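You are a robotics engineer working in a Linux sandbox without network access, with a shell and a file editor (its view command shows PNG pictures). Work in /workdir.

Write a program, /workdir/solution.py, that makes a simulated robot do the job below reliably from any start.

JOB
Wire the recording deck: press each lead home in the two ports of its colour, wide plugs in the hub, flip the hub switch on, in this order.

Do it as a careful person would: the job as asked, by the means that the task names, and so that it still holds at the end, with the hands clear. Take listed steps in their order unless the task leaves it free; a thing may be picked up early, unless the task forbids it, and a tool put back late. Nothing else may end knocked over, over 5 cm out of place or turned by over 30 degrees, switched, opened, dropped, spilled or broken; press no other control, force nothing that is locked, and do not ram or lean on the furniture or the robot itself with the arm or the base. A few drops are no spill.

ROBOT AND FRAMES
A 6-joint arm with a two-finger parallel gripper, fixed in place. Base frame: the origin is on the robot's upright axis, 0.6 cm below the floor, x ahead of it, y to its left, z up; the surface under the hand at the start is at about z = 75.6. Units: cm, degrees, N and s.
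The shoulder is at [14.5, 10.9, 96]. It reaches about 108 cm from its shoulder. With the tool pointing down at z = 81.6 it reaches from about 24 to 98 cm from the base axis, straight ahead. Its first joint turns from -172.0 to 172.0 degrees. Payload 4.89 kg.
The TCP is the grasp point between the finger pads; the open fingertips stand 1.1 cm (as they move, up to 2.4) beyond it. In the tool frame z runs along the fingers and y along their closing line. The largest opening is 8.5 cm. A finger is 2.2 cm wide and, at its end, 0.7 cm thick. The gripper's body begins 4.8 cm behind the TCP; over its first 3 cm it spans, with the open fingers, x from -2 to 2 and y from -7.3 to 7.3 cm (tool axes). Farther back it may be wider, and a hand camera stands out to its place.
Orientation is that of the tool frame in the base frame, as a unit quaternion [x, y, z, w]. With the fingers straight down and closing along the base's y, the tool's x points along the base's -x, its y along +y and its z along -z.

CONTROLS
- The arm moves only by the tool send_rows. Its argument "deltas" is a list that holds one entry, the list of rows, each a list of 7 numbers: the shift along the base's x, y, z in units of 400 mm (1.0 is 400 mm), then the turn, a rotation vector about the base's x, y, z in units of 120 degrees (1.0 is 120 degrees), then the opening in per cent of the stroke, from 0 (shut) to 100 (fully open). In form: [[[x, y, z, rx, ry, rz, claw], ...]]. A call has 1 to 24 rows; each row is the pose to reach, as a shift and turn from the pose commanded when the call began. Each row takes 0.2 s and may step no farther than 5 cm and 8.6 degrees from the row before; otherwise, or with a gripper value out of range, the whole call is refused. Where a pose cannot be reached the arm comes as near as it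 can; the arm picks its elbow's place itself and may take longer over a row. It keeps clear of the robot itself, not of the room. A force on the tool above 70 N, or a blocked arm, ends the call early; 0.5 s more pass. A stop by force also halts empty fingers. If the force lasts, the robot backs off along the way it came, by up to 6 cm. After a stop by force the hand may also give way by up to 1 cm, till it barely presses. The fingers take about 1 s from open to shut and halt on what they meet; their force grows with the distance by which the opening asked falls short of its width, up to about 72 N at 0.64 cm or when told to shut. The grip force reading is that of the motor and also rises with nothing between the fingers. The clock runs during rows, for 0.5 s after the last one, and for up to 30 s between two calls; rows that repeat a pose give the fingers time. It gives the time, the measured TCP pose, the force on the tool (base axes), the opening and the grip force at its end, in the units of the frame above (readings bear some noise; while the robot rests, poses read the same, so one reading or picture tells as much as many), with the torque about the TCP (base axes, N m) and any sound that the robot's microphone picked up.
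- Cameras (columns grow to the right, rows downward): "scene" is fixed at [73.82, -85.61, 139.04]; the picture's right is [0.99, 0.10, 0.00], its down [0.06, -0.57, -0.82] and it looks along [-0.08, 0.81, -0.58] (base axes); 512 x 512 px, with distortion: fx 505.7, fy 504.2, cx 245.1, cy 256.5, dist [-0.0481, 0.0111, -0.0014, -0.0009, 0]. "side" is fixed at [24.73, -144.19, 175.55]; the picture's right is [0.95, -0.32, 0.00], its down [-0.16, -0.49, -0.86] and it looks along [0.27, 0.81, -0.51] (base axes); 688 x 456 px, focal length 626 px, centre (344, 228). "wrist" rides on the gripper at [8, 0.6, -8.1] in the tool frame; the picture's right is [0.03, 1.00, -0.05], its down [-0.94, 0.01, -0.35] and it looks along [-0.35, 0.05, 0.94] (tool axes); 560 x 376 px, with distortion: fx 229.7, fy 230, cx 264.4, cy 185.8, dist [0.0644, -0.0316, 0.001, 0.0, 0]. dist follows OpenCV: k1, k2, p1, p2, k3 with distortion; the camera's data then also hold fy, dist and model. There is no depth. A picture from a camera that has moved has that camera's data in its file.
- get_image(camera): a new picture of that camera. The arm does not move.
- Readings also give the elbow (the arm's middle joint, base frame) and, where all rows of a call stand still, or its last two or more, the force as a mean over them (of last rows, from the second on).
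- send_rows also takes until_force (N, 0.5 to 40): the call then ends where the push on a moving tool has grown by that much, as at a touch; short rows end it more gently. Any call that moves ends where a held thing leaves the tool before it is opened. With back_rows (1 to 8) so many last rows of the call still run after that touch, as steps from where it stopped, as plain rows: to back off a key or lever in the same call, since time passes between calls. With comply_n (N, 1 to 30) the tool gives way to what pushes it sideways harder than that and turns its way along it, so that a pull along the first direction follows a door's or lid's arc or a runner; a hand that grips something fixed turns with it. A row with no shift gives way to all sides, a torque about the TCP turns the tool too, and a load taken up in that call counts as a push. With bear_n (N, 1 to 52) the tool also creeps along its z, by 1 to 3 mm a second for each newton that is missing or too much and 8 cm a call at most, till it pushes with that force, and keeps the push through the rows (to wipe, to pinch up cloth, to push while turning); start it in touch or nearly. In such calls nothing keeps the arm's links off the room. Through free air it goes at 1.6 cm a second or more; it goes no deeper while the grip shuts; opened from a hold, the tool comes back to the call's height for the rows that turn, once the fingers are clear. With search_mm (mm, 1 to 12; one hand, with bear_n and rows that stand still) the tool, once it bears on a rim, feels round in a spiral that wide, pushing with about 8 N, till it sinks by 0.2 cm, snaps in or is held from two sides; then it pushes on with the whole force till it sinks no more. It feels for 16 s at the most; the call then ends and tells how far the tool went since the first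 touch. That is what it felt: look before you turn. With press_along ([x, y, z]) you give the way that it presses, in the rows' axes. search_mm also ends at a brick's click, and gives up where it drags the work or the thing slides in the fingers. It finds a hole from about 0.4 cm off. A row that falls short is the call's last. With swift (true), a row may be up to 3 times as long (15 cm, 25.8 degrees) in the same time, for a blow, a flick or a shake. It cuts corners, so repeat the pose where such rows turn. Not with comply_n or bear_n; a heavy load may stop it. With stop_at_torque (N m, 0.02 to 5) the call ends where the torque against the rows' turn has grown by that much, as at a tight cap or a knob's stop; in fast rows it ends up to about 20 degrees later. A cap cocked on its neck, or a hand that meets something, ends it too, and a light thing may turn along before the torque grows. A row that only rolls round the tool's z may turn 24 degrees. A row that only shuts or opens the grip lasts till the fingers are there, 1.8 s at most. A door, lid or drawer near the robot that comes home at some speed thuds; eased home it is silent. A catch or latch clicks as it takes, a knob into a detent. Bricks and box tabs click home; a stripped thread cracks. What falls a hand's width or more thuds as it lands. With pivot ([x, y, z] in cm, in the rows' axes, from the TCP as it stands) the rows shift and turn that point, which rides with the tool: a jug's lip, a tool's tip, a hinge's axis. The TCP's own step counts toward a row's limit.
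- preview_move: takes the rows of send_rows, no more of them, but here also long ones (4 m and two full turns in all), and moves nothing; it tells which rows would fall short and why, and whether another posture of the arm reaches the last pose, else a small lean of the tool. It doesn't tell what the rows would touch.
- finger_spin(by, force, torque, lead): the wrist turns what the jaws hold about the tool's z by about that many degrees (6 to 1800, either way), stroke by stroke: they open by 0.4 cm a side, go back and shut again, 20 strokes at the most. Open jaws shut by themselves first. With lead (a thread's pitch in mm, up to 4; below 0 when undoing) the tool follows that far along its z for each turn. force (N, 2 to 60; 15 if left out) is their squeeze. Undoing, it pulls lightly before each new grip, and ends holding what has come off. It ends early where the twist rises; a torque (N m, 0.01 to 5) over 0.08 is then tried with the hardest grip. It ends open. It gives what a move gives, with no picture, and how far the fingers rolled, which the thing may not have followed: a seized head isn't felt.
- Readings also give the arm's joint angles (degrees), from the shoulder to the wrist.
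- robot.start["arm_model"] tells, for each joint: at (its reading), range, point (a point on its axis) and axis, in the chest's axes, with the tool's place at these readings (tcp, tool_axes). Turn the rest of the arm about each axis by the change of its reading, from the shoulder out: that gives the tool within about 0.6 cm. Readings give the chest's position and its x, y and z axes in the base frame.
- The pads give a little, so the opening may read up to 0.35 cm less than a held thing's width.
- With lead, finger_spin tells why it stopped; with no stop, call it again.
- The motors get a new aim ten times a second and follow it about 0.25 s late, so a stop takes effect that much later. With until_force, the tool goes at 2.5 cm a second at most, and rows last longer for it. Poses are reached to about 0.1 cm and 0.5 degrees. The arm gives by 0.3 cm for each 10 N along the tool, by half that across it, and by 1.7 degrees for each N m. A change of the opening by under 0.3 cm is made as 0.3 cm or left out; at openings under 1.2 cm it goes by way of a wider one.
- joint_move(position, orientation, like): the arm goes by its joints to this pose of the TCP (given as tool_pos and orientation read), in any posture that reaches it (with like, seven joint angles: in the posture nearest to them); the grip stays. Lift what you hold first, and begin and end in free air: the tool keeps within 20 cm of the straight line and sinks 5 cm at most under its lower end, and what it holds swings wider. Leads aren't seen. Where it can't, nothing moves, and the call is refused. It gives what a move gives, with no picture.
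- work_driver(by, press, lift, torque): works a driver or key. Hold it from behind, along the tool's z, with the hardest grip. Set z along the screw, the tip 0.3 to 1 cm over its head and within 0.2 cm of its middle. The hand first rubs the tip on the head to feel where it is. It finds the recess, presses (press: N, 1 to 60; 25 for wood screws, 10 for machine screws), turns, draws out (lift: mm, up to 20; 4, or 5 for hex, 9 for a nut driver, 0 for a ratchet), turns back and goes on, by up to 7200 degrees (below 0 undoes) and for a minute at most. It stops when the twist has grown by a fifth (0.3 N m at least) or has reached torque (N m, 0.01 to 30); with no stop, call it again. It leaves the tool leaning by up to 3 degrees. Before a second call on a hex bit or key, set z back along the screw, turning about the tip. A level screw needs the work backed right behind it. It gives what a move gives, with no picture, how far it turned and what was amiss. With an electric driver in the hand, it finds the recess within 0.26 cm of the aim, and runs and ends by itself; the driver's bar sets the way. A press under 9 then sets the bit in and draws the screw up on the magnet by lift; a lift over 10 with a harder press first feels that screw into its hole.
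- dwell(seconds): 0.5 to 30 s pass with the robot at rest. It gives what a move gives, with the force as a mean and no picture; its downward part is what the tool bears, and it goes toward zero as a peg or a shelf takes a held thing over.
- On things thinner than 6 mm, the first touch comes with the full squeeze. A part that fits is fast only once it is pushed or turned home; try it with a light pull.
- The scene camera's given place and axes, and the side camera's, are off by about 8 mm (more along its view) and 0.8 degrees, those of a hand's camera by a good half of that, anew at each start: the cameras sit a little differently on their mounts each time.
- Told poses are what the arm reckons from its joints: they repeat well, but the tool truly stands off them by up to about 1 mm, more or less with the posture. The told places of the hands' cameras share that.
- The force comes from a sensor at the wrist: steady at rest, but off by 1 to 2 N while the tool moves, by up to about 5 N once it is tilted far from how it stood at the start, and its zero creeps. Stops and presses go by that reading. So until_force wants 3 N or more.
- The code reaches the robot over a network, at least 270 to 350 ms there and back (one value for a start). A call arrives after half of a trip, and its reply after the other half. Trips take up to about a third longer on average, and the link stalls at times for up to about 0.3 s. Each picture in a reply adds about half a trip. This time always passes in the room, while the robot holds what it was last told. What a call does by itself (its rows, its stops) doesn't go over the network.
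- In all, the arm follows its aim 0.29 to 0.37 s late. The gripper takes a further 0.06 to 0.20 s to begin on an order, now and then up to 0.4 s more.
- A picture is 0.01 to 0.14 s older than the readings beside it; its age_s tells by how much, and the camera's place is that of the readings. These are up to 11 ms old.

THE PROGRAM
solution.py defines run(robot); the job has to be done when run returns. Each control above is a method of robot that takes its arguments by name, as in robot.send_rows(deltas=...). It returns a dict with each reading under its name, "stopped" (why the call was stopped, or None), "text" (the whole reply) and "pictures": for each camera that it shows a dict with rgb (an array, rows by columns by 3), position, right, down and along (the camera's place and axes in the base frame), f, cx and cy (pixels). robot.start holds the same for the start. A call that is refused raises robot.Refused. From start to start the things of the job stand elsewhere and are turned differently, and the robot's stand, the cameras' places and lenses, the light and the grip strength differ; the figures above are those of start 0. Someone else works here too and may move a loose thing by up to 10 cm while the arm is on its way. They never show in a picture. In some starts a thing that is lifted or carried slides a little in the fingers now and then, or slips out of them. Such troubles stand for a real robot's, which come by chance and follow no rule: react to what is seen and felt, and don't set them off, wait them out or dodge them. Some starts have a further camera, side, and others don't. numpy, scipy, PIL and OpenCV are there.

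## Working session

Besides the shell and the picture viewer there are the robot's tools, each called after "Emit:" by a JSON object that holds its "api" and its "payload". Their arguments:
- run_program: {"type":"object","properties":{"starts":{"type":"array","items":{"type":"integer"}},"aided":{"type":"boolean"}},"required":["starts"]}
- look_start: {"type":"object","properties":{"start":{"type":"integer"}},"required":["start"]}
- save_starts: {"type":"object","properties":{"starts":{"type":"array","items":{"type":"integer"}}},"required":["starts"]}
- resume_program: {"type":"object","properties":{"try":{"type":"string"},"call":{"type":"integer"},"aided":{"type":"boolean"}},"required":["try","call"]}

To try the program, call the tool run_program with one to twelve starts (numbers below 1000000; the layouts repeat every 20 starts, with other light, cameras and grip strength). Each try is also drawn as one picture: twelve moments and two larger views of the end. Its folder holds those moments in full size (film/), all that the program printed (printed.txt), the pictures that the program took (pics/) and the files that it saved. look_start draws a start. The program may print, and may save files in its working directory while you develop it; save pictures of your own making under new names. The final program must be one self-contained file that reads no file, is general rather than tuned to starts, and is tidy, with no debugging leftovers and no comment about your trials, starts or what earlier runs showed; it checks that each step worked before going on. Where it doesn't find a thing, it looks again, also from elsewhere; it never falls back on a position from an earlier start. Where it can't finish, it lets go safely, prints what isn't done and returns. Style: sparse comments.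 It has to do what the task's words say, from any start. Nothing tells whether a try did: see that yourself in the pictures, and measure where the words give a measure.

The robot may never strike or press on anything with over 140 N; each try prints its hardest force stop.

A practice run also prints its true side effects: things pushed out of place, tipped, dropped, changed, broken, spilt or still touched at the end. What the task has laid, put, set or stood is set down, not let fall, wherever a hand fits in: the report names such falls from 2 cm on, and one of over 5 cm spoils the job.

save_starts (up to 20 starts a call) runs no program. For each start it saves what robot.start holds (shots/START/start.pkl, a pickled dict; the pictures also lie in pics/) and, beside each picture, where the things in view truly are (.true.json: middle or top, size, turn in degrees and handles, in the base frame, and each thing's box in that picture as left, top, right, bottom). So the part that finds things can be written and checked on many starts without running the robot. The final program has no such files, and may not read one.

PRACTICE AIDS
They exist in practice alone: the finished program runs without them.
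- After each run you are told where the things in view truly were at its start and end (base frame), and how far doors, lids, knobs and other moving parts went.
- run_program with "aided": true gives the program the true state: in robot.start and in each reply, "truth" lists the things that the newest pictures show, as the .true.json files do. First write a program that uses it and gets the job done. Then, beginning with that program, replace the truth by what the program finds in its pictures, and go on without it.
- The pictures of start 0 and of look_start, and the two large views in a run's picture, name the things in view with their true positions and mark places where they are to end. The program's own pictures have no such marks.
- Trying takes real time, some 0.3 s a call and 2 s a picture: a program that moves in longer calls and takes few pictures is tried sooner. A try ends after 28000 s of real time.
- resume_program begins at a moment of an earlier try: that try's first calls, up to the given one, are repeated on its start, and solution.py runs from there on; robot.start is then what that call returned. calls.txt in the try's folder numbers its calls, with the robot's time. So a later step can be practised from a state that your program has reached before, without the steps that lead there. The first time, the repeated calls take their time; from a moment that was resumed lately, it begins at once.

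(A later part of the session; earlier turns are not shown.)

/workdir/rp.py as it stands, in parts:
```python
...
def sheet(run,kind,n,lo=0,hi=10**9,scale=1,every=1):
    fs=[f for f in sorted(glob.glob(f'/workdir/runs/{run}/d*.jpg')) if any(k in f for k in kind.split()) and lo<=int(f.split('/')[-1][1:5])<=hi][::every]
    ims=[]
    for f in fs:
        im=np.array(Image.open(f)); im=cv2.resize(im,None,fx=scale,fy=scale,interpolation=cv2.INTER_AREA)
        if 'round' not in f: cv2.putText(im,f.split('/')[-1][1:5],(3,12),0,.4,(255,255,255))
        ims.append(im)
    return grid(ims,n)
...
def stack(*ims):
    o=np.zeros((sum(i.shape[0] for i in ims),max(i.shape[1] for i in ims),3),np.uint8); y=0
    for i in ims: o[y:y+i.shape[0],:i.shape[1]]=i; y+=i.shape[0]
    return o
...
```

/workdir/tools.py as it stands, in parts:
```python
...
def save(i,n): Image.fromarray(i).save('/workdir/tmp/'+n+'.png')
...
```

```bash
cd /workdir && cat src/e_plugs.py
```

```text
Kind = namedtuple("Kind", "name half_width half_height rounding tip tip_half_width")
WIDE = Kind("wide", 0.85, 0.45, 0.15, 1.0, 0.6)
NARROW = Kind("narrow", 0.65, 0.45, 0.15, 0.8, 0.42)
JACK = Kind("round", 0.6, 0.55, 0.33, 1.5, 0.18)
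BARREL = Kind("round", 0.6, 0.55, 0.33, 1.0, 0.25)
LEADS = {"red": (WIDE, NARROW), "orange": (JACK, JACK), "yellow": (WIDE, NARROW),
         "green": (WIDE, NARROW), "blue": (BARREL, BARREL), "white": (WIDE, NARROW)}
HUES = {"red": (-35, 12), "orange": (12, 33), "yellow": (33, 68), "green": (90, 165),
        "blue": (195, 250)}
WARM_HUES = (3, 21, 45)
BODY_HALF = 1.3
SLEEVE_END = -2.1

# A plug's frame lies in the middle of its body, x toward its metal tip.
Plug = namedtuple("Plug", "colour kind pose score")
Port = namedtuple("Port", "colour kind y")
# A lead's lane is the range of y that it takes up in front of the ports.
Lead = namedtuple("Lead", "colour plugs ends cord lane")


def seat(port):
    return Pose((-BODY_HALF - 0.05, port.y, PORT_Z))


def on_ground(points):
    """The points of the plate, or of the table beside it, that lie under these."""
    x, y, _ = np.moveaxis(points, -1, 0)
    beside = (abs(y) > DECK_SIZE[1] / 2 + 0.2) | (x < NEAR_EDGE - 0.2)
    return np.stack([x, y, -DECK_THICK * beside], -1)


def flat(pose):
    return Pose(on_ground(pose.p), rot("z", pose.yaw))


def ramp(values, low, high):
    return np.clip((values - low) / (high - low), 0, 1)


def paint(view, points, mask=None):
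    """Marks the convex outline of these points in a mask of the view's size."""
    mask = np.zeros(view.rgb.shape[:2], np.uint8) if mask is None else mask
    pixels = np.clip(view.project(points).reshape(-1, 2), -2000, 2000)
    return cv2.fillConvexPoly(mask, cv2.convexHull(np.round(pixels * 4).astype(np.int32)), 1, shift=2)


def background(image, size):
    small = np.clip(image * 50, 0, 255).astype(np.uint8)[::4, ::4]
    return cv2.resize(cv2.medianBlur(small, size), image.shape[1::-1]).astype(np.float32) / 50


def table_colour(view):
    rim = deck_outline(1.2) - (FACE_FROM_MIDDLE, 0, DECK_THICK)
    rim = rim[seen(view, rim)]
    return np.median(sample(view.balanced, view.project(rim)), 0) if len(rim) else np.ones(3)


def read_colours(view):
    """Adds to the view, for each colour, how surely (member) and strongly (tint) pixels show it."""
    hx, hy = DECK_SIZE[0] / 2 + FACE_FROM_MIDDLE - 1.5, DECK_SIZE[1] / 2 - 0.7
    plate = lattice(np.linspace(-hx, 0, 28), np.linspace(-hy, hy, 64), 0).reshape(-1, 3)
    plate = plate[(plate - view.pose.p) @ view.pose.R[:, 2] > 1]
    on_plate = paint(view, plate) > 0
    rgb = cv2.GaussianBlur(view.rgb, (0, 0), 0.6) + 1
    bare = on_plate & (view.clear > 0)
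    view.balanced = rgb = rgb / np.median(rgb[bare][::7], 0)
    hue = (cv2.cvtColor(rgb, cv2.COLOR_RGB2HSV)[..., 0] + 60) % 360 - 60
    high, low = rgb.max(-1), rgb.min(-1)
    vivid = (high - low) / np.sqrt(high + 0.1)
    view.lead_hues = hue[bare & (vivid > 0.6)]
    hue -= view.cast

    shade = rgb / high[..., None]
    table = table_colour(view)
    around = background(np.where(on_plate[..., None], table, rgb), 11) + 0.01
    away = np.minimum(*(np.abs(shade - tone / tone.max(-1, keepdims=True)).max(-1) for tone in (table, around)))
    inside = paint(view, np.vstack([plate, plate + (5, 0, 0)])) > 0
    unlike_table = np.where(inside, 1, ramp(away, 0.1, 0.2)).astype(np.float32)

    view.member, view.tint = {}, {}
    for colour, (first, last) in HUES.items():
        level = 0.25 if colour == "green" else 0.4
        in_band = ramp(hue, first - 3, first + 3) * ramp(hue, last + 3, last - 3)
        view.member[colour] = in_band * ramp(vivid, 0.7 * level, 1.3 * level) * unlike_table
        view.tint[colour] = in_band * (high - low)
    window = np.ones((int(3.6 * view.focal[0] / max(view.pose.p[2] - 3, 8)),) * 2, np.uint8)
    ground = np.maximum(background(np.where(bare, low, 1), 31), cv2.morphologyEx(low, cv2.MORPH_OPEN, window))
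    pale = ramp(low / high, 0.64, 0.76)
    view.member["white"] = ramp(low / np.maximum(ground, 0.7), 1.35, 1.85) * pale * unlike_table
    view.tint["white"] = low
    view.lead = np.clip(sum(view.member.values()), 0, 1)
    strength = np.where(view.member["white"] > 0.1, low - ground, high - low)
    view.thin = view.lead * ramp(strength / (cv2.dilate(strength, np.ones((5, 5))) + 1e-3), 0.35, 0.6)
    view.free = view.clear
    return view


def colour_cast(views):
    """How far the light shifts the hues of the red, orange and yellow leads, which lie close together."""
    offsets = np.concatenate([view.lead_hues for view in views])[::5, None] - WARM_HUES
    return max(range(-8, 10), key=lambda cast: np.sqrt(np.exp(-((offsets - cast) / 5) ** 2).sum(0)).sum() - 0.01 * abs(cast))


def label_colours(views, places):
    """The colours of six labels, one of each: the palest is white, the others go by hue. Empty if they don't fit."""
    shades = []
    for place in places:
        spots = place + lattice(0, (-0.9, 0, 0.9), (-0.9, 0.9)).reshape(-1, 3)
        facing = sorted((v for v in views if seen(v, spots, 4).all()), key=lambda v: np.linalg.norm(v.pose.p - place))
        if not facing:
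            return []
        shades.append(np.median([sample(v.balanced, v.project(spots)) for v in facing[:3]], (0, 1)))
    hues, saturations, _ = cv2.cvtColor(np.float32([shades]), cv2.COLOR_RGB2HSV)[0].T
    hues = np.where(saturations == saturations.min(), np.inf, (hues + 60) % 360 - 60)
    if not all(first - 10 < hue < last + 10 for hue, (first, last) in zip(np.sort(hues), HUES.values())):
        return []
    return [(*HUES, "white")[rank] for rank in hues.argsort().argsort()]


def box(x0, x1, half_y, half_z):
    return lattice((x0, x1), (-half_y, half_y), (-half_z, half_z)).reshape(-1, 3)


def plug_parts(kind, grow=0.0):
    """Corners of the body, the sleeve with the start of the cord, and the metal tip."""
    return (box(-BODY_HALF - grow, BODY_HALF + grow, kind.half_width + grow, kind.half_height + grow),
            box(SLEEVE_END - 0.5, -BODY_HALF, 0.33 + grow, 0.3 + grow),
            box(BODY_HALF, BODY_HALF + kind.tip + grow, kind.tip_half_width + grow, 0.22 + grow))


def within(pixels, corners):
    hull = cv2.convexHull(corners.astype(np.float32))[:, 0]
    edge, arm = np.roll(hull, -1, 0) - hull, pixels[:, None] - hull
    side = edge[:, 0] * arm[..., 1] - edge[:, 1] * arm[..., 0]
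    return (side >= 0).all(1) | (side <= 0).all(1)


def silhouette(plug, view):
    """Points on the plug's outline in this view and their outward normals, in its own frame."""
    kind, pose = plug.kind, plug.pose
    eye = pose.inv()(view.pose.p)
    core = plug_parts(kind, -kind.rounding)[0]
    ring = core[cv2.convexHull(view.project(pose(core)).astype(np.float32), returnPoints=False)[:, 0]]
    edges = np.roll(ring, -1, 0) - ring
    normals = np.cross(edges, ring - eye)
    spans = np.linalg.norm(normals, axis=1)
    normals *= (np.sign((normals * ring).sum(1)) / spans)[:, None]
    counts = np.round(spans / np.linalg.norm(eye) / 0.15).astype(int)
    index = np.repeat(np.arange(len(ring)), counts)
    share = np.concatenate([(np.arange(n) + 0.5) / max(n, 1) for n in counts])[:, None]
    normals = normals[index]
    points = ring[index] + share * edges[index] + kind.rounding * normals

    body, sleeve = (view.project(pose(part)) for part in plug_parts(kind, 0.05)[:2])
    beyond = view.project(pose(points + 0.1 * normals))
    keep = ~within(beyond, sleeve)
    flank = np.cross((1, 0, 0), eye) / np.hypot(*eye[1:])
    flanks = np.repeat([flank, -flank], 4, 0)
    xs = np.tile(np.linspace(-1.55, -2.0, 4), 2)[:, None]
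    cone = xs * (1, 0, 0) + (0.36 + 0.11 * (xs + BODY_HALF)) * flanks
    shown = ~within(view.project(pose(cone + 0.1 * flanks)), body)
    return np.vstack([points[keep], cone[shown]]), np.vstack([normals[keep], flanks[shown]])


def find_edges(plug, view, reach):
    """Outline points with the pixels where the plug's colour ends, the normals and what is visible."""
    points, normals = silhouette(plug, view)
    pixels = view.project(plug.pose(points))
    outward = (view.project(plug.pose(points + 0.05 * normals)) - pixels) / 0.05
    scale = np.linalg.norm(outward, axis=1, keepdims=True)
    outward /= scale
    span = max(reach * scale.mean(), 2.0)
    steps = np.arange(-span - 3, span + 3.01, 0.25)
    line = pixels[:, None] + steps[:, None] * outward[:, None]
    tint = sample(view.tint[plug.colour], line)
    fall = -ndimage.gaussian_filter1d(tint, 2, axis=1, order=1, mode="nearest") * 4
    inner, outer = np.roll(tint, 7, 1), np.roll(tint, -10, 1)
    if plug.colour == "white":
        ends = outer < inner * np.where(np.roll(sample(view.member["white"], line), -10, 1) < 0.5, 0.85, 0.7)
    else:
        member = sample(view.member[plug.colour], line)
        ends = (np.roll(member, 6, 1) > 0.5) & (outer < 0.5 * inner)
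        fall *= 1 - 0.8 * np.roll(member, -12, 1)
    merit = fall * ends * (np.abs(steps) <= span) * np.exp(-0.5 * (steps / span) ** 2)
    merit *= (fall >= np.roll(fall, 1, 1)) & (fall > np.roll(fall, -1, 1))
    best, rows = merit.argmax(1), np.arange(len(points))
    visible = sample(view.free, pixels) > 0.9
    found = visible & (merit[rows, best] > 0.025)
    return points[found], line[rows, best][found], outward[found], visible.sum()


def fit_plug(plug, views, prior, spread, reaches=(0.3, 0.2, 0.12)):
    """Fits the plug to its outlines near a prior pose (spread: cm and degrees in its own axes).

    The score of the result is the share of the visible outline that was met."""
    spread = np.r_[spread[:3], np.radians(spread[3:])]
    start = prior.inv() * plug.pose
    x = np.r_[start.p, cv2.Rodrigues(start.R)[0].ravel()]
    for reach in reaches:
        edges = [find_edges(plug, view, reach) for view in views]

        def misses(x):
            pose = prior * Pose(x[:3], rotvec(x[3:]))
            return np.concatenate([((view.project(pose(points)) - pixels) * outward).sum(1)
                                   for view, (points, pixels, outward, _) in zip(views, edges)])

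        first = misses(x)
        slopes = np.array([misses(x + 1e-3 * e) - first for e in np.eye(6)]).T / 1e-3
        change = np.zeros(6)
        for scale in (reach * 8, reach * 5, 0.5):
            weights = 1 / (1 + ((first + slopes @ change) / scale) ** 2) / 0.8 ** 2
            change = -np.linalg.solve(slopes.T * weights @ slopes + np.diag(spread ** -2.0),
                                      slopes.T * weights @ first + x / spread ** 2)
        x = x + change
        met = np.exp(-0.5 * ((first + slopes @ change) / 0.8) ** 2).sum()
        plug = plug._replace(pose=prior * Pose(x[:3], rotvec(x[3:])),
                             score=met / (sum(e[3] for e in edges) + 5))
    return plug


def coverage(plug, views, points):
    """How well these points of the plug show its colour; other leads in front count by half."""
    total = weight = 0
    for view in views:
        pixels = view.project(plug.pose(points))
        own, free = sample(view.member[plug.colour], pixels), sample(view.free, pixels)
        hidden = sample(view.lead, pixels) - own
        total += (free * (own + 0.1 * hidden)).sum()
        weight += (free * (1 - 0.7 * hidden)).sum()
    return (total + 0.5) / (weight + 1)


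def body_points(kind):
    return lattice(np.linspace(-1.1, 1.1, 7), np.linspace(-1, 1, 5) * (kind.half_width - 0.15),
                   kind.half_height - 0.2).reshape(-1, 3)


def refine_lying(plug, views):
    """Refines a plug that lies on the deck and scores how well it explains the views."""
    views = [v for v in views if seen(v, plug.pose(body_points(plug.kind))).mean() > 0.5]
    if not views:
        return plug._replace(score=0.0)
    plug = fit_plug(plug, views, flat(plug.pose).shifted(z=plug.kind.half_height), (0.5, 0.5, 0.1, 4, 4, 15))
    body = coverage(plug, views, body_points(plug.kind))
    sleeve = coverage(plug, views, lattice(np.linspace(-1.5, -2.5, 6), 0, 0))
    ahead = coverage(plug, views, lattice(BODY_HALF + plug.kind.tip + np.linspace(0.3, 0.9, 4), 0, 0))
    level = flat(plug.pose).shifted(z=plug.kind.half_height)
    if plug.pose.p[2] < level.p[2] + 0.2:
        plug = plug._replace(pose=level)
    around = coverage(plug, views, lattice((-2, -1, 0, 1), (-1.3, 1.3), 0).reshape(-1, 3))
    score = (0.3 + 0.7 * plug.score) * body * (0.4 + 0.6 * sleeve) * (1 - 0.15 * ahead) * (1 - 0.7 * around ** 3)
    return plug._replace(score=score)


CELL = 0.1
MAP_X, MAP_Y = np.arange(-34, 0.01, CELL), np.arange(-46, 36.01, CELL)


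def on_map(image, points):
    return sample(image, (points[..., 1::-1] - (MAP_Y[0], MAP_X[0])) / CELL)


def top_maps(views):
    """For each colour, the deck seen from above; the steepest views count most."""
    cells = on_ground(lattice(MAP_X, MAP_Y, 0)) + (0, 0, 0.6)
    sums = {colour: [0, 1e-4] for colour in LEADS}
    for view in views:
        pixels, sight = view.project(cells), cells - view.pose.p
        weight = sample(view.free, pixels) * (sight[..., 2] ** 2 / (sight ** 2).sum(-1)) ** 3
        lead = sample(view.lead, pixels)
        for colour, pair in sums.items():
            own = sample(view.member[colour], pixels)
            pair[0] += weight * (own + 0.04 * (lead - own))
            pair[1] += weight * (1 - 0.85 * (lead - own))
    return {colour: (total / weight).astype(np.float32) for colour, (total, weight) in sums.items()}


def plug_guesses(top, colour, kind):
    """The poses at which a template of body and sleeve matches a top map best."""
    i, j = np.nonzero(cv2.blur(top, (9, 9))[::2, ::2] > 0.6)
    spots = on_ground(lattice(MAP_X, MAP_Y, 0)[2 * i, 2 * j]) + (0, 0, kind.half_height)
    spots = spots[on_map(cv2.blur(top, (61, 61)), spots) < 0.6]
    w = kind.half_width
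    zones = [(1.0, lattice(np.linspace(-1.15, 1.15, 6), (0.15 - w, 0, w - 0.15), 0)),
             (0.4, lattice((-1.6, -1.9, -2.2, -2.5), 0, 0)),
             (-0.3, lattice((-1, -0.35, 0.35, 1), (-w - 0.3, w + 0.3), 0)),
             (-0.2, lattice((-1.75, -2.1), (-0.7, 0.7), 0)),
             (-0.2, lattice((1.7, BODY_HALF + kind.tip + 0.4), (0.1 - w, 0, w - 0.1), 0))]
    yaws = np.arange(-180, 180, 10)
    turns = rot("z", yaws[:, None])
    scores = np.zeros((len(spots), len(yaws)))
    for weight, zone in zones if len(spots) else ():
        turned = np.einsum("aij,kj->aki", turns, zone.reshape(-1, 3))
        scores += weight * on_map(top, spots[:, None, None] + turned).mean(-1)
    guesses = []
    while len(guesses) < 6 and scores.max(initial=0) > 0.6:
        k, a = np.unravel_index(scores.argmax(), scores.shape)
        if len(guesses) > 1 and scores[k, a] < 0.75 * guesses[1].score:
            break
        guesses.append(Plug(colour, kind, Pose(spots[k], turns[a]), scores[k, a]))
        scores[np.ix_(np.linalg.norm(spots - spots[k], axis=1) < 0.85, abs(wrap(yaws - yaws[a])) < 45)] = 0
    return guesses


def overlap(one, two):
    inside = np.abs(two.pose.inv()(one.pose(body_points(one.kind))))
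    return np.mean((inside[:, 0] < BODY_HALF) & (inside[:, 1] < two.kind.half_width))


def find_plugs(views, tops, ports):
    """The loose plugs that belong into these ports, as far as the views show them."""
    plugs = []
    for colour in LEADS:
        kinds = [port.kind for port in ports if port.colour == colour]
        found = {}
        for kind in set(kinds):
            fits = [refine_lying(guess, views) for guess in plug_guesses(tops[colour], colour, kind)]
            found[kind] = [plug for plug in fits if plug.score > 0.35] + [None]

        def worth(choice):
            clash = len(choice) == 2 and max(overlap(*choice), overlap(*choice[::-1]))
            return sum(plug.score - 0.25 for plug in choice) - 1.5 * clash

        choices = [[plug for plug in pick if plug] for pick in product(*(found[k] for k in kinds))]
        plugs += max(choices, key=worth)
    return plugs


def distance_to(places, points):
    return cKDTree(places[:, :2]).query(points[..., :2])[0]


def find_lead(colour, tops, plugs):
    """A lead as its top map shows it, or None; thick places stand in for plugs that weren't found."""
    cells = lattice(MAP_X, MAP_Y, 0.3)
    top, rival = tops[colour], np.max([tops[other] for other in tops if other != colour], 0)
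    cord = (top > 0.4) & (cv2.blur(top, (45, 45)) < 0.6) & (cv2.blur(top - 0.8 * rival, (5, 5)) > 0)
    pieces = ndimage.label(cv2.dilate(np.uint8(cord), np.ones((15, 15))))[0]
    sizes = np.bincount(pieces[cord & (cells[..., 0] > -26)], minlength=1)
    if sizes.max() < 200:
        return None
    cord &= np.isin(pieces, np.flatnonzero(sizes > 0.25 * sizes.max()))
    plugs = [plug for plug in plugs if plug.colour == colour]
    thickness = cv2.blur(np.float32(cord), (13, 13))
    ends = [plug.pose.p for plug in plugs] or cells[thickness > 0.9 * thickness.max()]
    ys = np.r_[cells[cord & (cells[..., 0] > -16)][:, 1], np.array(ends)[:, 1]]
    return Lead(colour, plugs, np.array(ends), cells[cord][::3], np.percentile(ys, (1, 99)))
```

```bash
cd /workdir && python sm.py 045; cat rp.py tools.py ed.py rd.sh
```

```text
045_start32 45:mG26f 75:mB-26 107:mO-26 139:mW-14f 170:wGc2.9> 198:mG8 nG+J wG+J 298:wYb3.1P> wY+J 363:dBD 382:nY>!shut 409:nY>!shut nY+J 470:mR0f nR+J wR+J 567:dBD 586:mW-8f nW+ wW+J rO+J 718:rOb2.1> 745:rOJJJJU 794:dBD aO+U 843:end EXC EXC
045_start33 45:mG25f 75:mB-27 107:mO-24 139:mW-17 171:mG12 nG+J wG+J 270:mY16f nY+JJ wY+J 371:mR-2f nR+J wR+J 468:mW-8 nW+J wW+J rO+J 603:rOb3.0> rO+JJJJ 675:dBD rB+J rBP+J 766:end  
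045_start34 45:mG26f 75:mO26 107:mB-26 139:mO-26 172:mW-14 204:mG11!landed 225:mG11!landed 246:mG11!pinch 264:mG12!pinch 282:mG12!pinch 300:mG12!pinch nG+J 351:wGb2.3> 378:mO-26 wG+J 444:mY23f wY+J nY+J nR+J wR+J nW+J wW+J 678:rOb2.9> rO+J 741:rOb4.2> rO+J rB+J rBP+J 875:end  
045_start35 45:mG20f 74:mB-26 106:mO-24 138:mW-11f 169:mW-25 201:mW-11 234:mW11f 267:mW-11E!eased 291:mW-11 322:mO0 356:mB-26 388:mR-26E 421:mR-27 453:mG11E 486:mR26 518:mR-27 nG+J wG+J wW+J nW+J rO+J rO+J 757:mY20f nY+J 820:wYb2.9P> wY+J 885:nRb2.6> nR+J wR2.4P+J 984:rBb2.5> rB0.8+J rB0.8P+JUPOPS nW1.0P+J 1126:end  
045_start36 45:mG26!landed 66:mG26f 96:mB-26 128:mO-26 160:mW-16 192:mR-6f 222:mG11 nG+J wG+J 321:mY22f wY+J nY+J nR+J wR+J wW+J nW+J 554:rOb2.4> rO+J 616:rOb2.3> rO+J rB+JJJ 720:dBD 739:rBb2.3> rB+J 800:end  
045_start37 45:mG26Ef 76:mB-26 108:mO-26 140:mW-24 172:mG12 nG+J wG+J 271:mY23f wY+J nY+J 369:mR-3f nR+J wR+ 465:mW-12E wW+J nW+J 566:rOb3.0P> rO+J rO+JJJ rB+J rBP+J 747:end  
045_start38 45:mG26f 74:mB-26 106:mO-26 138:mW-16 170:mG12 202:mY26f 232:mY-3 264:mY22 296:mY-2 328:mY22 360:mY-2 392:mG12f 421:mG17 wG1.5P+J 491:nGc3.0> nG+J wY+J 587:tY# 613:tY# 639:tYE!eased 663:nY!close 682:nY!close 701:tY 728:nYc3.6> nY3.3+JJ 793:mR-2Hf 825:nRJJJJU 872:dBD 891:aRUU 920:end EXC EXC
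045_start39 45:mG26f 75:mB-26 107:mO-26 138:mW-15 170:mG12 nG+J wG+J 269:mY23f wY+J nY+J 366:mR-3f 395:nRJJJJJUUS 452:aRUU 480:end EXC EXC
from tools import *
import sys,time,glob
class Stop(Exception): pass
class Replay:
    class Refused(Exception): pass
    def __init__(s,run,upto=10**9):
        s.L=log(run); s.start=s.L[0][2]; s.i=0; s.upto=upto
    def get(s,i):
        r=dict(s.L[i][2])
        if r.get('pictures'): r['pictures']={c:{**p,'rgb':cv2.imdecode(p['rgb'],1)} for c,p in r['pictures'].items()}
        return r
    def __getattr__(s,name):
        def call(**kw):
            s.i+=1
            if s.i>s.upto or s.i>=len(s.L): raise Stop
            assert s.L[s.i][0]==name,(s.i,name,s.L[s.i][0])
            return s.get(s.i)
        return call
exec(open('/workdir/solution.py').read())
_D['notes']=sys.stdout; _D['save']=False
def sheet(run,kind,n,lo=0,hi=10**9,scale=1,every=1):
    fs=[f for f in sorted(glob.glob(f'/workdir/runs/{run}/d*.jpg')) if any(k in f for k in kind.split()) and lo<=int(f.split('/')[-1][1:5])<=hi][::every]
    ims=[]
    for f in fs:
        im=np.array(Image.open(f)); im=cv2.resize(im,None,fx=scale,fy=scale,interpolation=cv2.INTER_AREA)
        if 'round' not in f: cv2.putText(im,f.split('/')[-1][1:5],(3,12),0,.4,(255,255,255))
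        ims.append(im)
    return grid(ims,n)
import os,re
def setup(run):
    R=Replay(run); arm=Arm.__new__(Arm); arm.latched=0; arm.cast=0; c=f'/workdir/runs/{run}/cal.pkl'
    C=pickle.load(open(c,'rb')); arm.mount_fix=Pose(*C['fix']); arm.told_mount=Pose(*C['told']); NV=7 if int(run[:3])>15 else 4
    ports=[Port(k,LEADS[k][int(abs(y)>HUB_HALF)],y) for k,y in C['ports']]
    deck=Deck(Pose(),ports)
    def view(i):
        n,p,Rm,seated=[f for f in C['frames'] if f[0]<=i+2*NV-2][-1]
        deck.frame=arm.frame=Pose(p,Rm); deck.seated={ports[k] for k in seated}
        r=R.get(i); v=View(r['pictures']['wrist']); arm.reply=[x[2] for x in R.L[:i] if 'opening' in x[2]][-1]; v.gap=arm.reply['opening']; return arm.place(v)
    rounds=[int(x) for x in re.findall(r'round \d+ call (\d+)',open(f'/workdir/runs/{run}/notes.txt').read())]
    view.all=lambda c:[view(i) for i in range(c-2*NV+2,c+1,2)]
    return R,arm,deck,view,rounds
def stack(*ims):
    o=np.zeros((sum(i.shape[0] for i in ims),max(i.shape[1] for i in ims),3),np.uint8); y=0
    for i in ims: o[y:y+i.shape[0],:i.shape[1]]=i; y+=i.shape[0]
    return o
def from_pics(run,call):
    """views of a round from the pics folder (no log needed)"""
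    C=pickle.load(open(f'/workdir/runs/{run}/cal.pkl','rb')); arm=Arm.__new__(Arm); arm.latched=0; arm.cast=0; arm.mount_fix=Pose(*C['fix']); arm.told_mount=Pose(*C['told'])
    ports=[Port(k,LEADS[k][int(abs(y)>HUB_HALF)],y) for k,y in C['ports']]
    n,p,Rm,seated=[f for f in C['frames'] if f[0]==call][0]; arm.frame=Pose(p,Rm); deck=Deck(arm.frame,ports); deck.seated={ports[k] for k in seated}
    t=int(re.search(rf'call {call} t (\d+)',open(f'/workdir/runs/{run}/notes.txt').read())[1])
    fs=sorted([(int(os.path.basename(f).split('_')[0]),f) for f in glob.glob(f'/workdir/runs/{run}/pics/*_wrist.png')]); vs=[]
    for _,f in [x for x in fs if x[0]<=t+1][-7:]:
        v=View({**json.load(open(f[:-3]+'json')),'rgb':np.array(Image.open(f))[...,:3]}); v.gap=8.5; vs.append(arm.place(v))
    return arm,deck,vs
import pickle, numpy as np, cv2, json
from PIL import Image
def start(i): return pickle.load(open(f'/workdir/shots/{i}/start.pkl','rb'))
def grid(ims,n):
    h=max(i.shape[0] for i in ims); w=max(i.shape[1] for i in ims)
    r=(len(ims)+n-1)//n
    o=np.zeros((r*h,n*w,3),np.uint8)
    for k,i in enumerate(ims):
        if i.ndim==2: i=np.dstack([i]*3)
        o[k//n*h:k//n*h+i.shape[0],k%n*w:k%n*w+i.shape[1]]=i
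    return o
def up(i,s): return cv2.resize(i,None,fx=s,fy=s,interpolation=cv2.INTER_CUBIC)
def save(i,n): Image.fromarray(i).save('/workdir/tmp/'+n+'.png')
def K(p): return np.array([[p['f'],0,p['cx']],[0,p.get('fy',p['f']),p['cy']],[0,0,1.]])
def Rc(p): return np.array([p['right'],p['down'],p['along']],float)
def ray(p,uv):
    n=cv2.undistortPoints(np.array(uv,float).reshape(-1,1,2),K(p),np.array(p.get('dist',np.zeros(5)),float)).reshape(-1,2)
    return np.c_[n,np.ones(len(n))]@Rc(p)
def onz(p,uv,z):
    d=ray(p,uv); o=np.array(p['position']); return o+d*((z-o[2])/d[:,2:3])
def log(run): return pickle.load(open(f'/workdir/runs/{run}/log.pkl','rb'))
def pics(L,c='wrist'): return [r['pictures'][c] for n,k,r in L[1:] if c in r.get('pictures',{})]
def u8(x): return np.clip(np.nan_to_num(x),0,255).astype(np.uint8)
def rep(name,old,new,count=1):
    p=f'/workdir/src/{name}.py'; s=open(p).read()
    assert old in s,('missing',old[:60])
    open(p,'w').write(s.replace(old,new,count))
def span(name,first,until,new):
    p=f'/workdir/src/{name}.py'; s=open(p).read()
    a=s.index(first); b=s.index(until,a+1) if until else len(s)
    open(p,'w').write(s[:a]+new+s[b:])
#!/bin/sh
# rd.sh run call : one round's notes
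awk -v c="$2" '/^round /{p=($4==c)} p' /workdir/runs/$1/notes.txt | grep -v '^   [wnr][A-Z](' | cut -c1-${3:-150}
```

```bash
cd /workdir && sed -n 1,200p runs/045_start35/notes.txt | cut -c1-190
```

```text
  adjust [-0.14 -0.   -0.  ] [1 5 4 6 4 4 4 4 4 2 3 2] 0 0.035 0.0
  adjust [-0.02  0.28  1.1 ] [ 5  7  8 14  8  6 10 10 14  4  9  4] 0 0.029 0.06
  adjust [-0.02  0.27  1.1 ] [ 3  9  8 16 10  4  8 12 14  4  9  4] 0 0.03 0.06
  adjust [-0.02  0.27  1.1 ] [ 3  9  8 16 10  4  8 10 14  4  9  4] 0 0.029 0.06
frame [74.95  0.73 76.23] 6.5 [ 6.82  0.08 -6.92] b-27.22 o-20.51 w-14.51 w-8.50 o-5.10 b-1.70 r1.70 y5.10 g8.50 g14.50 y21.00 r27.49
  shift [0. 0. 0.] [ 0. -0. -0.] 38 32
round 0 call 45 t 69 seated 0 latched 0 slid 0.0 0.0
  plan 6.1 B[11,16]2>-27 G[-27,-22]2>11 O[-17,-8]2>-27 R[-4,3]2 W[2,10]2>-16 Y[18,28]2
  -> move green [-25.  20.]
   pinch 1.3 [-28.6 -27. ] [-26.34 -27.88   0.  ] 84 -6
   landed [ 0.03  0.02 -0.02] ['stopped in row 4: the force on the tool changed by as much a']
   shut 0.24 64.4 
   up 0.21 [-0.44 -0.35  0.1 ] flip True 
   laid [-0.08 -0.01  0.05] 0.21 154.1 
  shift [0. 0. 0.] [ 0. -0. -0.] 41 41
round 1 call 74 t 145 seated 0 latched 0 slid 0.0 0.0
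  plan 5.2 B[11,16]2>-27 G[18,26]2 O[-17,-8]2>-27 R[-4,3]2 W[2,10]2>-16 Y[18,28]2
  -> move blue [-25.  -25.5]
   pinch 0.1 [-23.   15.3] [-22.86  14.51   0.  ] 8 98
   landed [ 0.02 -0.   -0.03] ['stopped in row 2: the force on the tool changed by as much a']
   shut 0.24 64.7 
   up 0.17 [-0.39  0.14 -0.1 ] flip False 
   laid [0.   0.02 0.03] 0.1 113.7 
  shift [0. 0. 0.] [ 0. -0.  0.] 40 39
round 2 call 106 t 225 seated 0 latched 0 slid 0.0 0.0
  plan 4.2 B[-30,-23]2 G[18,26]2 O[-17,-8]2>-27 R[-4,3]2 W[2,10]2>-16 Y[19,28]2
  -> move orange [-22.5 -24.5]
   pinch 0.1 [-25.9 -15.2] [-25.73 -14.99   0.  ] 0 90
   landed [ 0.05 -0.04 -0.03] ['stopped in row 3: the force on the tool changed by as much a']
   shut 0.24 64.2 
   up 0.24 [-0.44 -0.35 -0.1 ] flip False 
   laid [-0.01  0.01  0.02] 0.21 111.5 
  shift [0. 0. 0.] [ 0. -0.  0.] 38 38
round 3 call 138 t 302 seated 0 latched 0 slid 0.0 0.0
  plan 3.2 B[-30,-23]2 G[18,26]2 O[-29,-20]2 R[-4,3]2 W[2,10]2>-11 Y[19,28]2
  -> move white [-25. -11.]
   pinch 1.9 [-21.3   0.3] [-20.87  -0.06   0.  ] 43 -47
   landed [ 0.04 -0.   -0.03] ['stopped in row 4: the force on the tool changed by as much a']
   shut 0.24 64.2 
   up 0.24 [ 0.07 -0.31 -0.6 ] flip True 
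   laid [ 0.01 -0.01  0.03] 0.24 154.8 
  shift [0. 0. 0.] [ 0. -0. -0.] 38 38
round 4 call 169 t 378 seated 0 latched 0 slid 0.0 0.0
  plan 5.5 B[-30,-23]2 G[18,26]2 O[-29,-20]2 R[-13,-3]2 W[-15,-9]2>-27 Y[19,28]2
  -> move white [-25.5 -25. ]
   pinch 1.7 [-24.5 -10.9] [-24.34 -11.01   0.  ] -11 79
   landed [-0.02  0.06 -0.03] ['stopped in row 3: the force on the tool changed by as much a']
   shut 0.28 65.1 
   up 0.24 [-0.21 -0.08 -0.5 ] flip False 
   laid [ 0.02 -0.02  0.01] 0.24 115.2 
  shift [0. 0. 0.] [ 0. -0.  0.] 40 36
round 5 call 201 t 455 seated 0 latched 0 slid 0.0 0.0
  plan 11.9 B[-30,-23]1 G[18,26]2>11 O[-29,-20]1>0 R[-28,-18]2>-27 W[-30,-22]1>-11 Y[19,28]2
  -> move white [-25. -11.]
   pinch 2.6 [-25.3 -27. ] [-25.05 -25.32   0.  ] -8 82
   landed [ 0.02 -0.    0.15] ['stopped in row 4: the force on the tool changed by as much a']
   shut 0.45 63.8 
   up 0.45 [-0.02 -0.2  -0.8 ] flip False 
   laid [-0.06  0.01 -0.02] 0.45 125.5 
  shift [0. 0. 0.] [ 0. -0. -0.] 38 38
round 6 call 234 t 534 seated 0 latched 0 slid 0.0 0.0
  plan 12.9 B[-14,-9]2>-27 G[18,26]2 O[-30,-19]2 R[-18,-3]2>0 W[-16,-7]2>11 Y[19,28]2
  -> move white [-25.  11.]
   pinch 3.1 [-26.7  -6. ] [-25.1  -10.81   0.  ] -9 -99
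   landed [ 0.01 -0.01 -0.02] ['stopped in row 3: the force on the tool changed by as much a']
   shut 0.38 65.3 
   up 0.45 [ 0.28 -0.23 -0.6 ] flip True 
   laid [-0.02 -0.02 -0.03] 0.28 158.0 
  shift [0. 0. 0.] [ 0. -0.  0.] 37 35
round 7 call 267 t 614 seated 0 latched 0 slid 0.0 0.0
  plan 10.0 B[9,14]2>-27 G[18,26]2 O[-30,-19]2>0 R[5,15]2>-27 W[5,16]2>-11 Y[19,28]2
  -> move white [-25. -11.]
   pinch 1.6 [-25.5  13.2] [-25.37  13.45   0.  ] -27 63
   landed [ 0.07 -0.03  0.35] ['stopped in row 6: the force on the tool changed by as much a']
   shut 0.0 47.6 
   eased 0.21 0.0 
   FAILED
  shift [0. 0. 0.] [ 0. -0.  0.] 37 34
round 8 call 291 t 662 seated 0 latched 0 slid 0.0 0.0
  plan 10.5 B[9,14]2>-27 G[18,26]2 O[-30,-19]2>0 R[5,15]2>-27 W[5,16]2>-11 Y[19,28]2
  -> move white [-25. -11.]
   pinch 1.5 [-26.7  13.2] [-26.21  13.11   0.  ] -13 -103
   landed [0.1  0.03 0.19] ['stopped in row 6: the force on the tool changed by as much a']
   shut 0.21 64.7 
   up 0.21 [-0.21 -0.08 -0.5 ] flip False 
   laid [-0.03  0.03 -0.  ] 0.21 125.5 
  shift [0. 0. 0.] [ 0. -0.  0.] 36 35
round 9 call 322 t 740 seated 0 latched 0 slid 0.0 0.0
  plan 7.0 B[9,14]2>-27 G[18,26]2 O[-30,-19]2>0 R[5,15]2>-27 W[-16,-7]2 Y[19,28]2
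  -> move orange [-25.5   0. ]
   pinch 2.1 [-24.7 -27.6] [-21.12 -27.6    0.  ] 90 -180
   landed [ 0.04 -0.01  0.01] ['stopped in row 4: the force on the tool changed by as much a']
   shut 0.28 65.2 
   up 0.28 [ 0.21  0.08 -0.6 ] flip False 
   laid [-0.06  0.02  0.06] 0.24 130.8 
  shift [0. 0. 0.] [ 0. -0.  0.] 35 32
round 10 call 356 t 829 seated 0 latched 0 slid 0.0 0.0
  plan 5.5 B[9,14]2>-27 G[18,26]2 O[-6,3]2 R[5,15]2>-27 W[-16,-6]2 Y[19,28]2
  -> move blue [-25.  -25.5]
   pinch 0.2 [-24.9  10.4] [-24.61  10.13   0.  ] 22 112
   landed [ 0.05  0.01 -0.05] ['stopped in row 3: the force on the tool changed by as much a']
   shut 0.24 64.5 
   up 0.24 [-0.02 -0.2  -0.7 ] flip False 
   laid [0.   0.02 0.01] 0.21 113.6 
  shift [0. 0. 0.] [ 0.  0. -0.] 37 37
round 11 call 388 t 909 seated 0 latched 0 slid 0.0 0.0
  plan 5.8 B[-28,-20]2 G[18,26]2 O[-6,3]2 R[5,16]2>-27 W[-16,-6]2 Y[19,28]2
  -> move red [-22.5 -25.5]
   pinch 1.1 [-0.6 16.1] [-1.78 16.03  0.  ] -72 18
   landed [-0.08 -0.05 -0.02] ['stopped in row 4: the force on the tool changed by as much a']
   shut 0.07 64.8 
   eased 0.21 38.0 
   up 0.21 [ 1.2  -0.04 -0.5 ] flip False 
   laid [ 0.08  0.05 -0.01] 0.21 110.3 
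  shift [0. 0. 0.] [ 0. -0. -0.] 36 35
round 12 call 421 t 989 seated 0 latched 0 slid 0.0 0.0
  plan 6.4 B[-28,-20]2 G[18,26]2 O[-6,2]2 R[-19,-16]2>-27 W[-21,-6]1 Y[19,28]2
  -> move red [-25.5 -27. ]
   pinch 0.2 [-22.1 -14.9] [-22.29 -15.34   0.  ] -54 36
   landed [0.11 0.   0.02] ['stopped in row 2: the force on the tool changed by as much a']
   shut 0.24 65.2 
   up 0.24 [ 0.13  0.29 -0.6 ] flip False 
   laid [-0.03 -0.01 -0.01] 0.24 112.9 
  shift [0. 0. 0.] [ 0.  0. -0.] 40 34
round 13 call 453 t 1065 seated 0 latched 0 slid 0.0 0.0
  plan 11.0 B[-28,-20]2>11 G[18,26]2>11 O[-6,2]2 R[-28,-22]2>27 W[-24,-6]2 Y[19,28]2
  -> move green [-25.  11.]
   pinch 0.5 [-26.8  19.7] [-25.74  19.12   0.  ] 21 111
   landed [ 0.06 -0.03 -0.07] ['stopped in row 3: the force on the tool changed by as much a']
   shut 0.07 64.5 
   eased 0.28 8.3 
   up 0.28 [ 0.03  0.3  -0.3 ] flip False 
   laid [-0.03 -0.01  0.05] 0.28 130.8 
  shift [0. 0. 0.] [ 0. -0.  0.] 40 40
round 14 call 486 t 1145 seated 0 latched 0 slid 0.0 0.0
  plan 9.5 B[-28,-20]2>11 G[6,13]2 O[-6,2]2 R[-28,-22]2>27 W[-24,-6]2 Y[19,28]2
  -> move red [-25.5  26.5]
   pinch 2.1 [-26.6 -28.1] [-23.45 -29.14   0.  ] 81 -9
   landed [ 0.08 -0.04  0.04] ['stopped in row 4: the force on the tool changed by as much a']
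   shut 0.24 64.7 
   up 0.24 [-0.09  0.11 -0.3 ] flip False 
   laid [-0.08 -0.    0.03] 0.24 127.2 
  shift [0. 0. 0.] [ 0. -0.  0.] 38 38
round 15 call 518 t 1223 seated 0 latched 0 slid 0.0 0.0
  plan 6.6 B[-28,-20]2 G[6,13]2 O[-6,2]2 R[17,24]2>-27 W[-21,-6]2 Y[19,28]2
  -> move red [-25.5 -27. ]
   pinch 0.1 [-25.2  26. ] [-25.31  25.32   0.  ] -25 65
   landed [ 0.08 -0.02 -0.02] ['stopped in row 3: the force on the tool changed by as much a']
   shut 0.21 64.4 
   up 0.21 [ 0.01  0.1  -0.6 ] flip False 
   laid [-0.05  0.02 -0.04] 0.21 112.9 
  shift [0. 0. 0.] [ 0. -0. -0.] 40 39
round 16 call 550 t 1304 seated 0 latched 0 slid 0.0 -0.0
  plan 6.7 B[-28,-20]2 G[6,13]2 O[-6,2]2 R[-31,-22]2 W[-23,-6]2 Y[19,28]2
   wide [-6.7   6.49  0.45] -15 score 0.86 grasp 0.0 cost 0.1
   narrow [-7.26 12.25  0.45] -4 score 0.88 grasp 0.0 cost 0.0
  -> narrow green to 14.5
   close [-0.01  0.02 -0.  ] 0 0.85
   grasp cost 0.00 firm True body True gap 2.34 [-0.45  0.    0.22] skew 0 lean 8 z 0.45 
   landed [ 0.02 -0.    0.09] 
   shut 1.29 64.5 
   carried [ 0.84 -0.07 -0.33] 1.29 
   held [-0.06 -0.01  0.  ] pitch -0.6 score 0.63 kept 0.60 
      -0.65 [-0.69  0.01 -0.02] [-0.49 -0.08 -0.11] 1.29 
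      -0.35 [-0.51 -0.01  0.  ] [-4.83 -0.29  1.02] 1.29 
      jab -0.77 [ 0.23 -0.01  0.  ] [-3.25 -0.24  0.1 ] ['heard: snap']
  shift [ 0.2   0.   -0.16] [ 0.16 -0.04 -0.12] 37 37
round 17 call 583 t 1365 seated 1 latched 1 slid 0.0 0.3
   seat green 14.5 [-0.24 -0.05 -0.03] 0.64 [0.99 0.98 0.98]
  plan 6.5 B[-28,-20]2 G[3,17]1 O[-6,2]2 R[-31,-22]2 W[-23,-6]2 Y[19,28]2
   wide [-4.35  4.79  0.45] -46 score 0.87 grasp 0.6 cost 0.6
  -> wide green to 8.5
   close [-0.01  0.02 -0.  ] 0 0.88
   grasp cost 0.41 firm True body True gap 3.68 [-0.37 -0.17  0.22] skew 25 lean 8 z 0.45 
   landed [ 0.02 -0.    0.03] 
   shut 1.71 64.4 
   carried [ 0.98 -0.05 -0.1 ] 1.68 
   held [ 0.03 -0.02  0.  ] pitch -0.6 score 0.72 kept 0.72 
      -0.85 [-0.89 -0.04  0.02] [-0.28  0.15 -0.06] 1.68 
      -0.55 [-0.69 -0.02  0.02] [-3.6   0.3   0.76] 1.68 
      -0.25 [-0.51  0.01  0.02] [-8.07  0.04  1.99] 1.68 
      jab -0.82 [ 0.02 -0.03  0.04] [-9.64  0.15  1.2 ] ['heard: snap']
  shift [0. 0. 0.] [ 0.  0. -0.] 37 33
round 18 call 617 t 1429 seated 2 latched 2 slid 0.0 0.3
   seat green 14.5 [-0.17 -0.04 -0.01] 0.68 [0.99 0.98 0.98]
  plan 6.5 B[-28,-20]2 O[-6,2]2 R[-31,-22]2 W[-23,-6]2 Y[19,28]2
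   narrow [ -7.41 -18.38   0.45] -28 score 0.73 grasp 0.1 cost 0.1
   wide [-6.12 -8.48  0.45] -18 score 0.64 grasp 0.0 cost 0.0
  -> wide white to -8.5
   close [-0.05  0.03 -0.  ] 0 0.8
   grasp cost 0.00 firm True body True gap 2.74 [-0.45  0.    0.22] skew 0 lean 8 z 0.45 
   landed [-0.01 -0.01 -0.02] 
   shut 1.68 65.1 
   carried [ 0.82  0.22 -0.3 ] 1.71 
   held [ 0.52 -0.08  0.  ] pitch 0.3 score 0.44 kept 0.30 
      -0.85 [-0.83  0.03  0.  ] [ 0.44  0.32 -0.22] 1.68 
      -0.55 [-0.54  0.05 -0.01] [ 0.38  0.21 -0.29] 1.68 
      -0.25 [-0.28  0.02  0.01] [-0.77  0.09  0.35] 1.68 
      0.05 [-0.12  0.03  0.02] [-4.17  0.08  0.58] 1.68 
      jab -0.36 [0.56 0.01 0.04] [-8.78 -0.25  2.  ] ['heard: snap']
```

```bash
cd /workdir && python -c "
from rp import *
save(stack(sheet('045_start35','round',3,130,330,0.6),sheet('045_start35','grasp',6,138,330,0.8)),'a')
save(stack(sheet('045_start34','round',3,200,330,0.6),sheet('045_start34','grasp',6,200,330,0.8)),'b')
save(stack(sheet('045_start38','round',3,160,430,0.6),sheet('045_start38','grasp',6,160,430,0.8)),'c')
"; for c in 204 225 246 264; do ./rd.sh 045_start34 $c; done; grep -h -A1 " shut " runs/045_start38/notes.txt | head -42
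```

```text
round 5 call 204 t 473 seated 0 latched 0 slid 0.0 0.0
  plan 9.3 B[-30,-21]2 G[-31,-23]2>11 O[-29,-20]2 R[-10,4]2 W[-20,-10]2 Y[22,29]2
  -> move green [-25.  11.]
   pinch 2.9 [-22.4 -23.5] [-21.92 -23.35   0.  ] -41 49
   landed [ 0.04 -0.02  0.58] ['stopped in row 6: the force on the tool changed by as much a']
   FAILED
  shift [0. 0. 0.] [0. 0. 0.] 43 43
round 6 call 225 t 513 seated 0 latched 0 slid 0.0 -0.0
  plan 9.8 B[-30,-22]2 G[-31,-23]2>11 O[-29,-20]2 R[-10,4]2 W[-20,-10]2 Y[22,29]2
  -> move green [-25.  11.]
   pinch 3.8 [-22.4 -23.7] [-21.94 -23.43   0.  ] -39 -129
   landed [0.01 0.01 0.56] ['stopped in row 6: the force on the tool changed by as much a']
   FAILED
  shift [0. 0. 0.] [0. 0. 0.] 41 41
round 7 call 246 t 557 seated 0 latched 0 slid 0.0 -0.0
  plan 10.3 B[-30,-22]2 G[-31,-23]2>11 O[-29,-20]2 R[-10,4]2 W[-20,-10]2 Y[22,29]2
  -> move green [-25.  11.]
   pinch 4.1 [-22.4 -23.6] [-18.15 -23.15   0.  ] -106 -16
   FAILED
  shift [0. 0. 0.] [0. 0. 0.] 43 43
round 8 call 264 t 587 seated 0 latched 0 slid 0.0 -0.0
  plan 10.8 B[-30,-22]2 G[-31,-23]2 O[-29,-20]2 R[-10,4]2 W[-20,-10]2 Y[22,29]2
   wide [ -5.24 -29.65   0.9 ] -3 score 0.65 grasp 20.3 cost 25.9
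   narrow [ -2.82 -24.89   0.45] -3 score 0.79 grasp 0.0 cost 2.5
  -> move green [-25.   11.5]
   pinch 4.1 [-22.4 -23.6] [-18.02 -23.16   0.  ] -106 -16
   FAILED
  shift [0. 0. 0.] [-0.  0.  0.] 43 43
   shut 0.23 50.4 
   up 0.21 [-0.23  0.16 -0.8 ] flip True 
--
   shut 0.28 50.7 
   up 0.23 [ 0.12 -0.69 -1.1 ] flip False 
--
   shut 0.28 50.6 
   up 0.23 [-0.36 -0.27 -1.1 ] flip False 
--
   shut 0.28 50.5 
   up 0.23 [-0.09 -0.63 -0.3 ] flip False 
--
   shut 0.28 50.9 
   up 0.28 [-0.35 -0.88 -0.9 ] flip False 
--
   shut 0.28 51.1 
   up 0.28 [-0.67 -0.83 -0.9 ] flip True 
--
   shut 0.28 50.8 
   up 0.28 [-0.4  -1.19 -0.6 ] flip False 
--
   shut 0.28 50.9 
   up 0.28 [ 0.09 -1.1  -0.8 ] flip False 
--
   shut 0.28 50.8 
   up 0.28 [-0.16 -0.84 -0.  ] flip False 
--
   shut 0.28 46.9 
   up 0.28 [-0.14 -0.94 -1.4 ] flip False 
--
   shut 0.28 51.2 
   up 0.28 [-0.35 -0.88 -1.3 ] flip False 
--
   shut 0.23 50.7 
   up 0.23 [-0.   -1.12 -0.3 ] flip True 
--
   shut 0.39 50.9 
   up 0.39 [ 0.19 -1.08 -0.8 ] flip False 
--
   shut 1.73 50.2 
   carried [-0.5  -1.07  0.5 ] 1.73 
--
```

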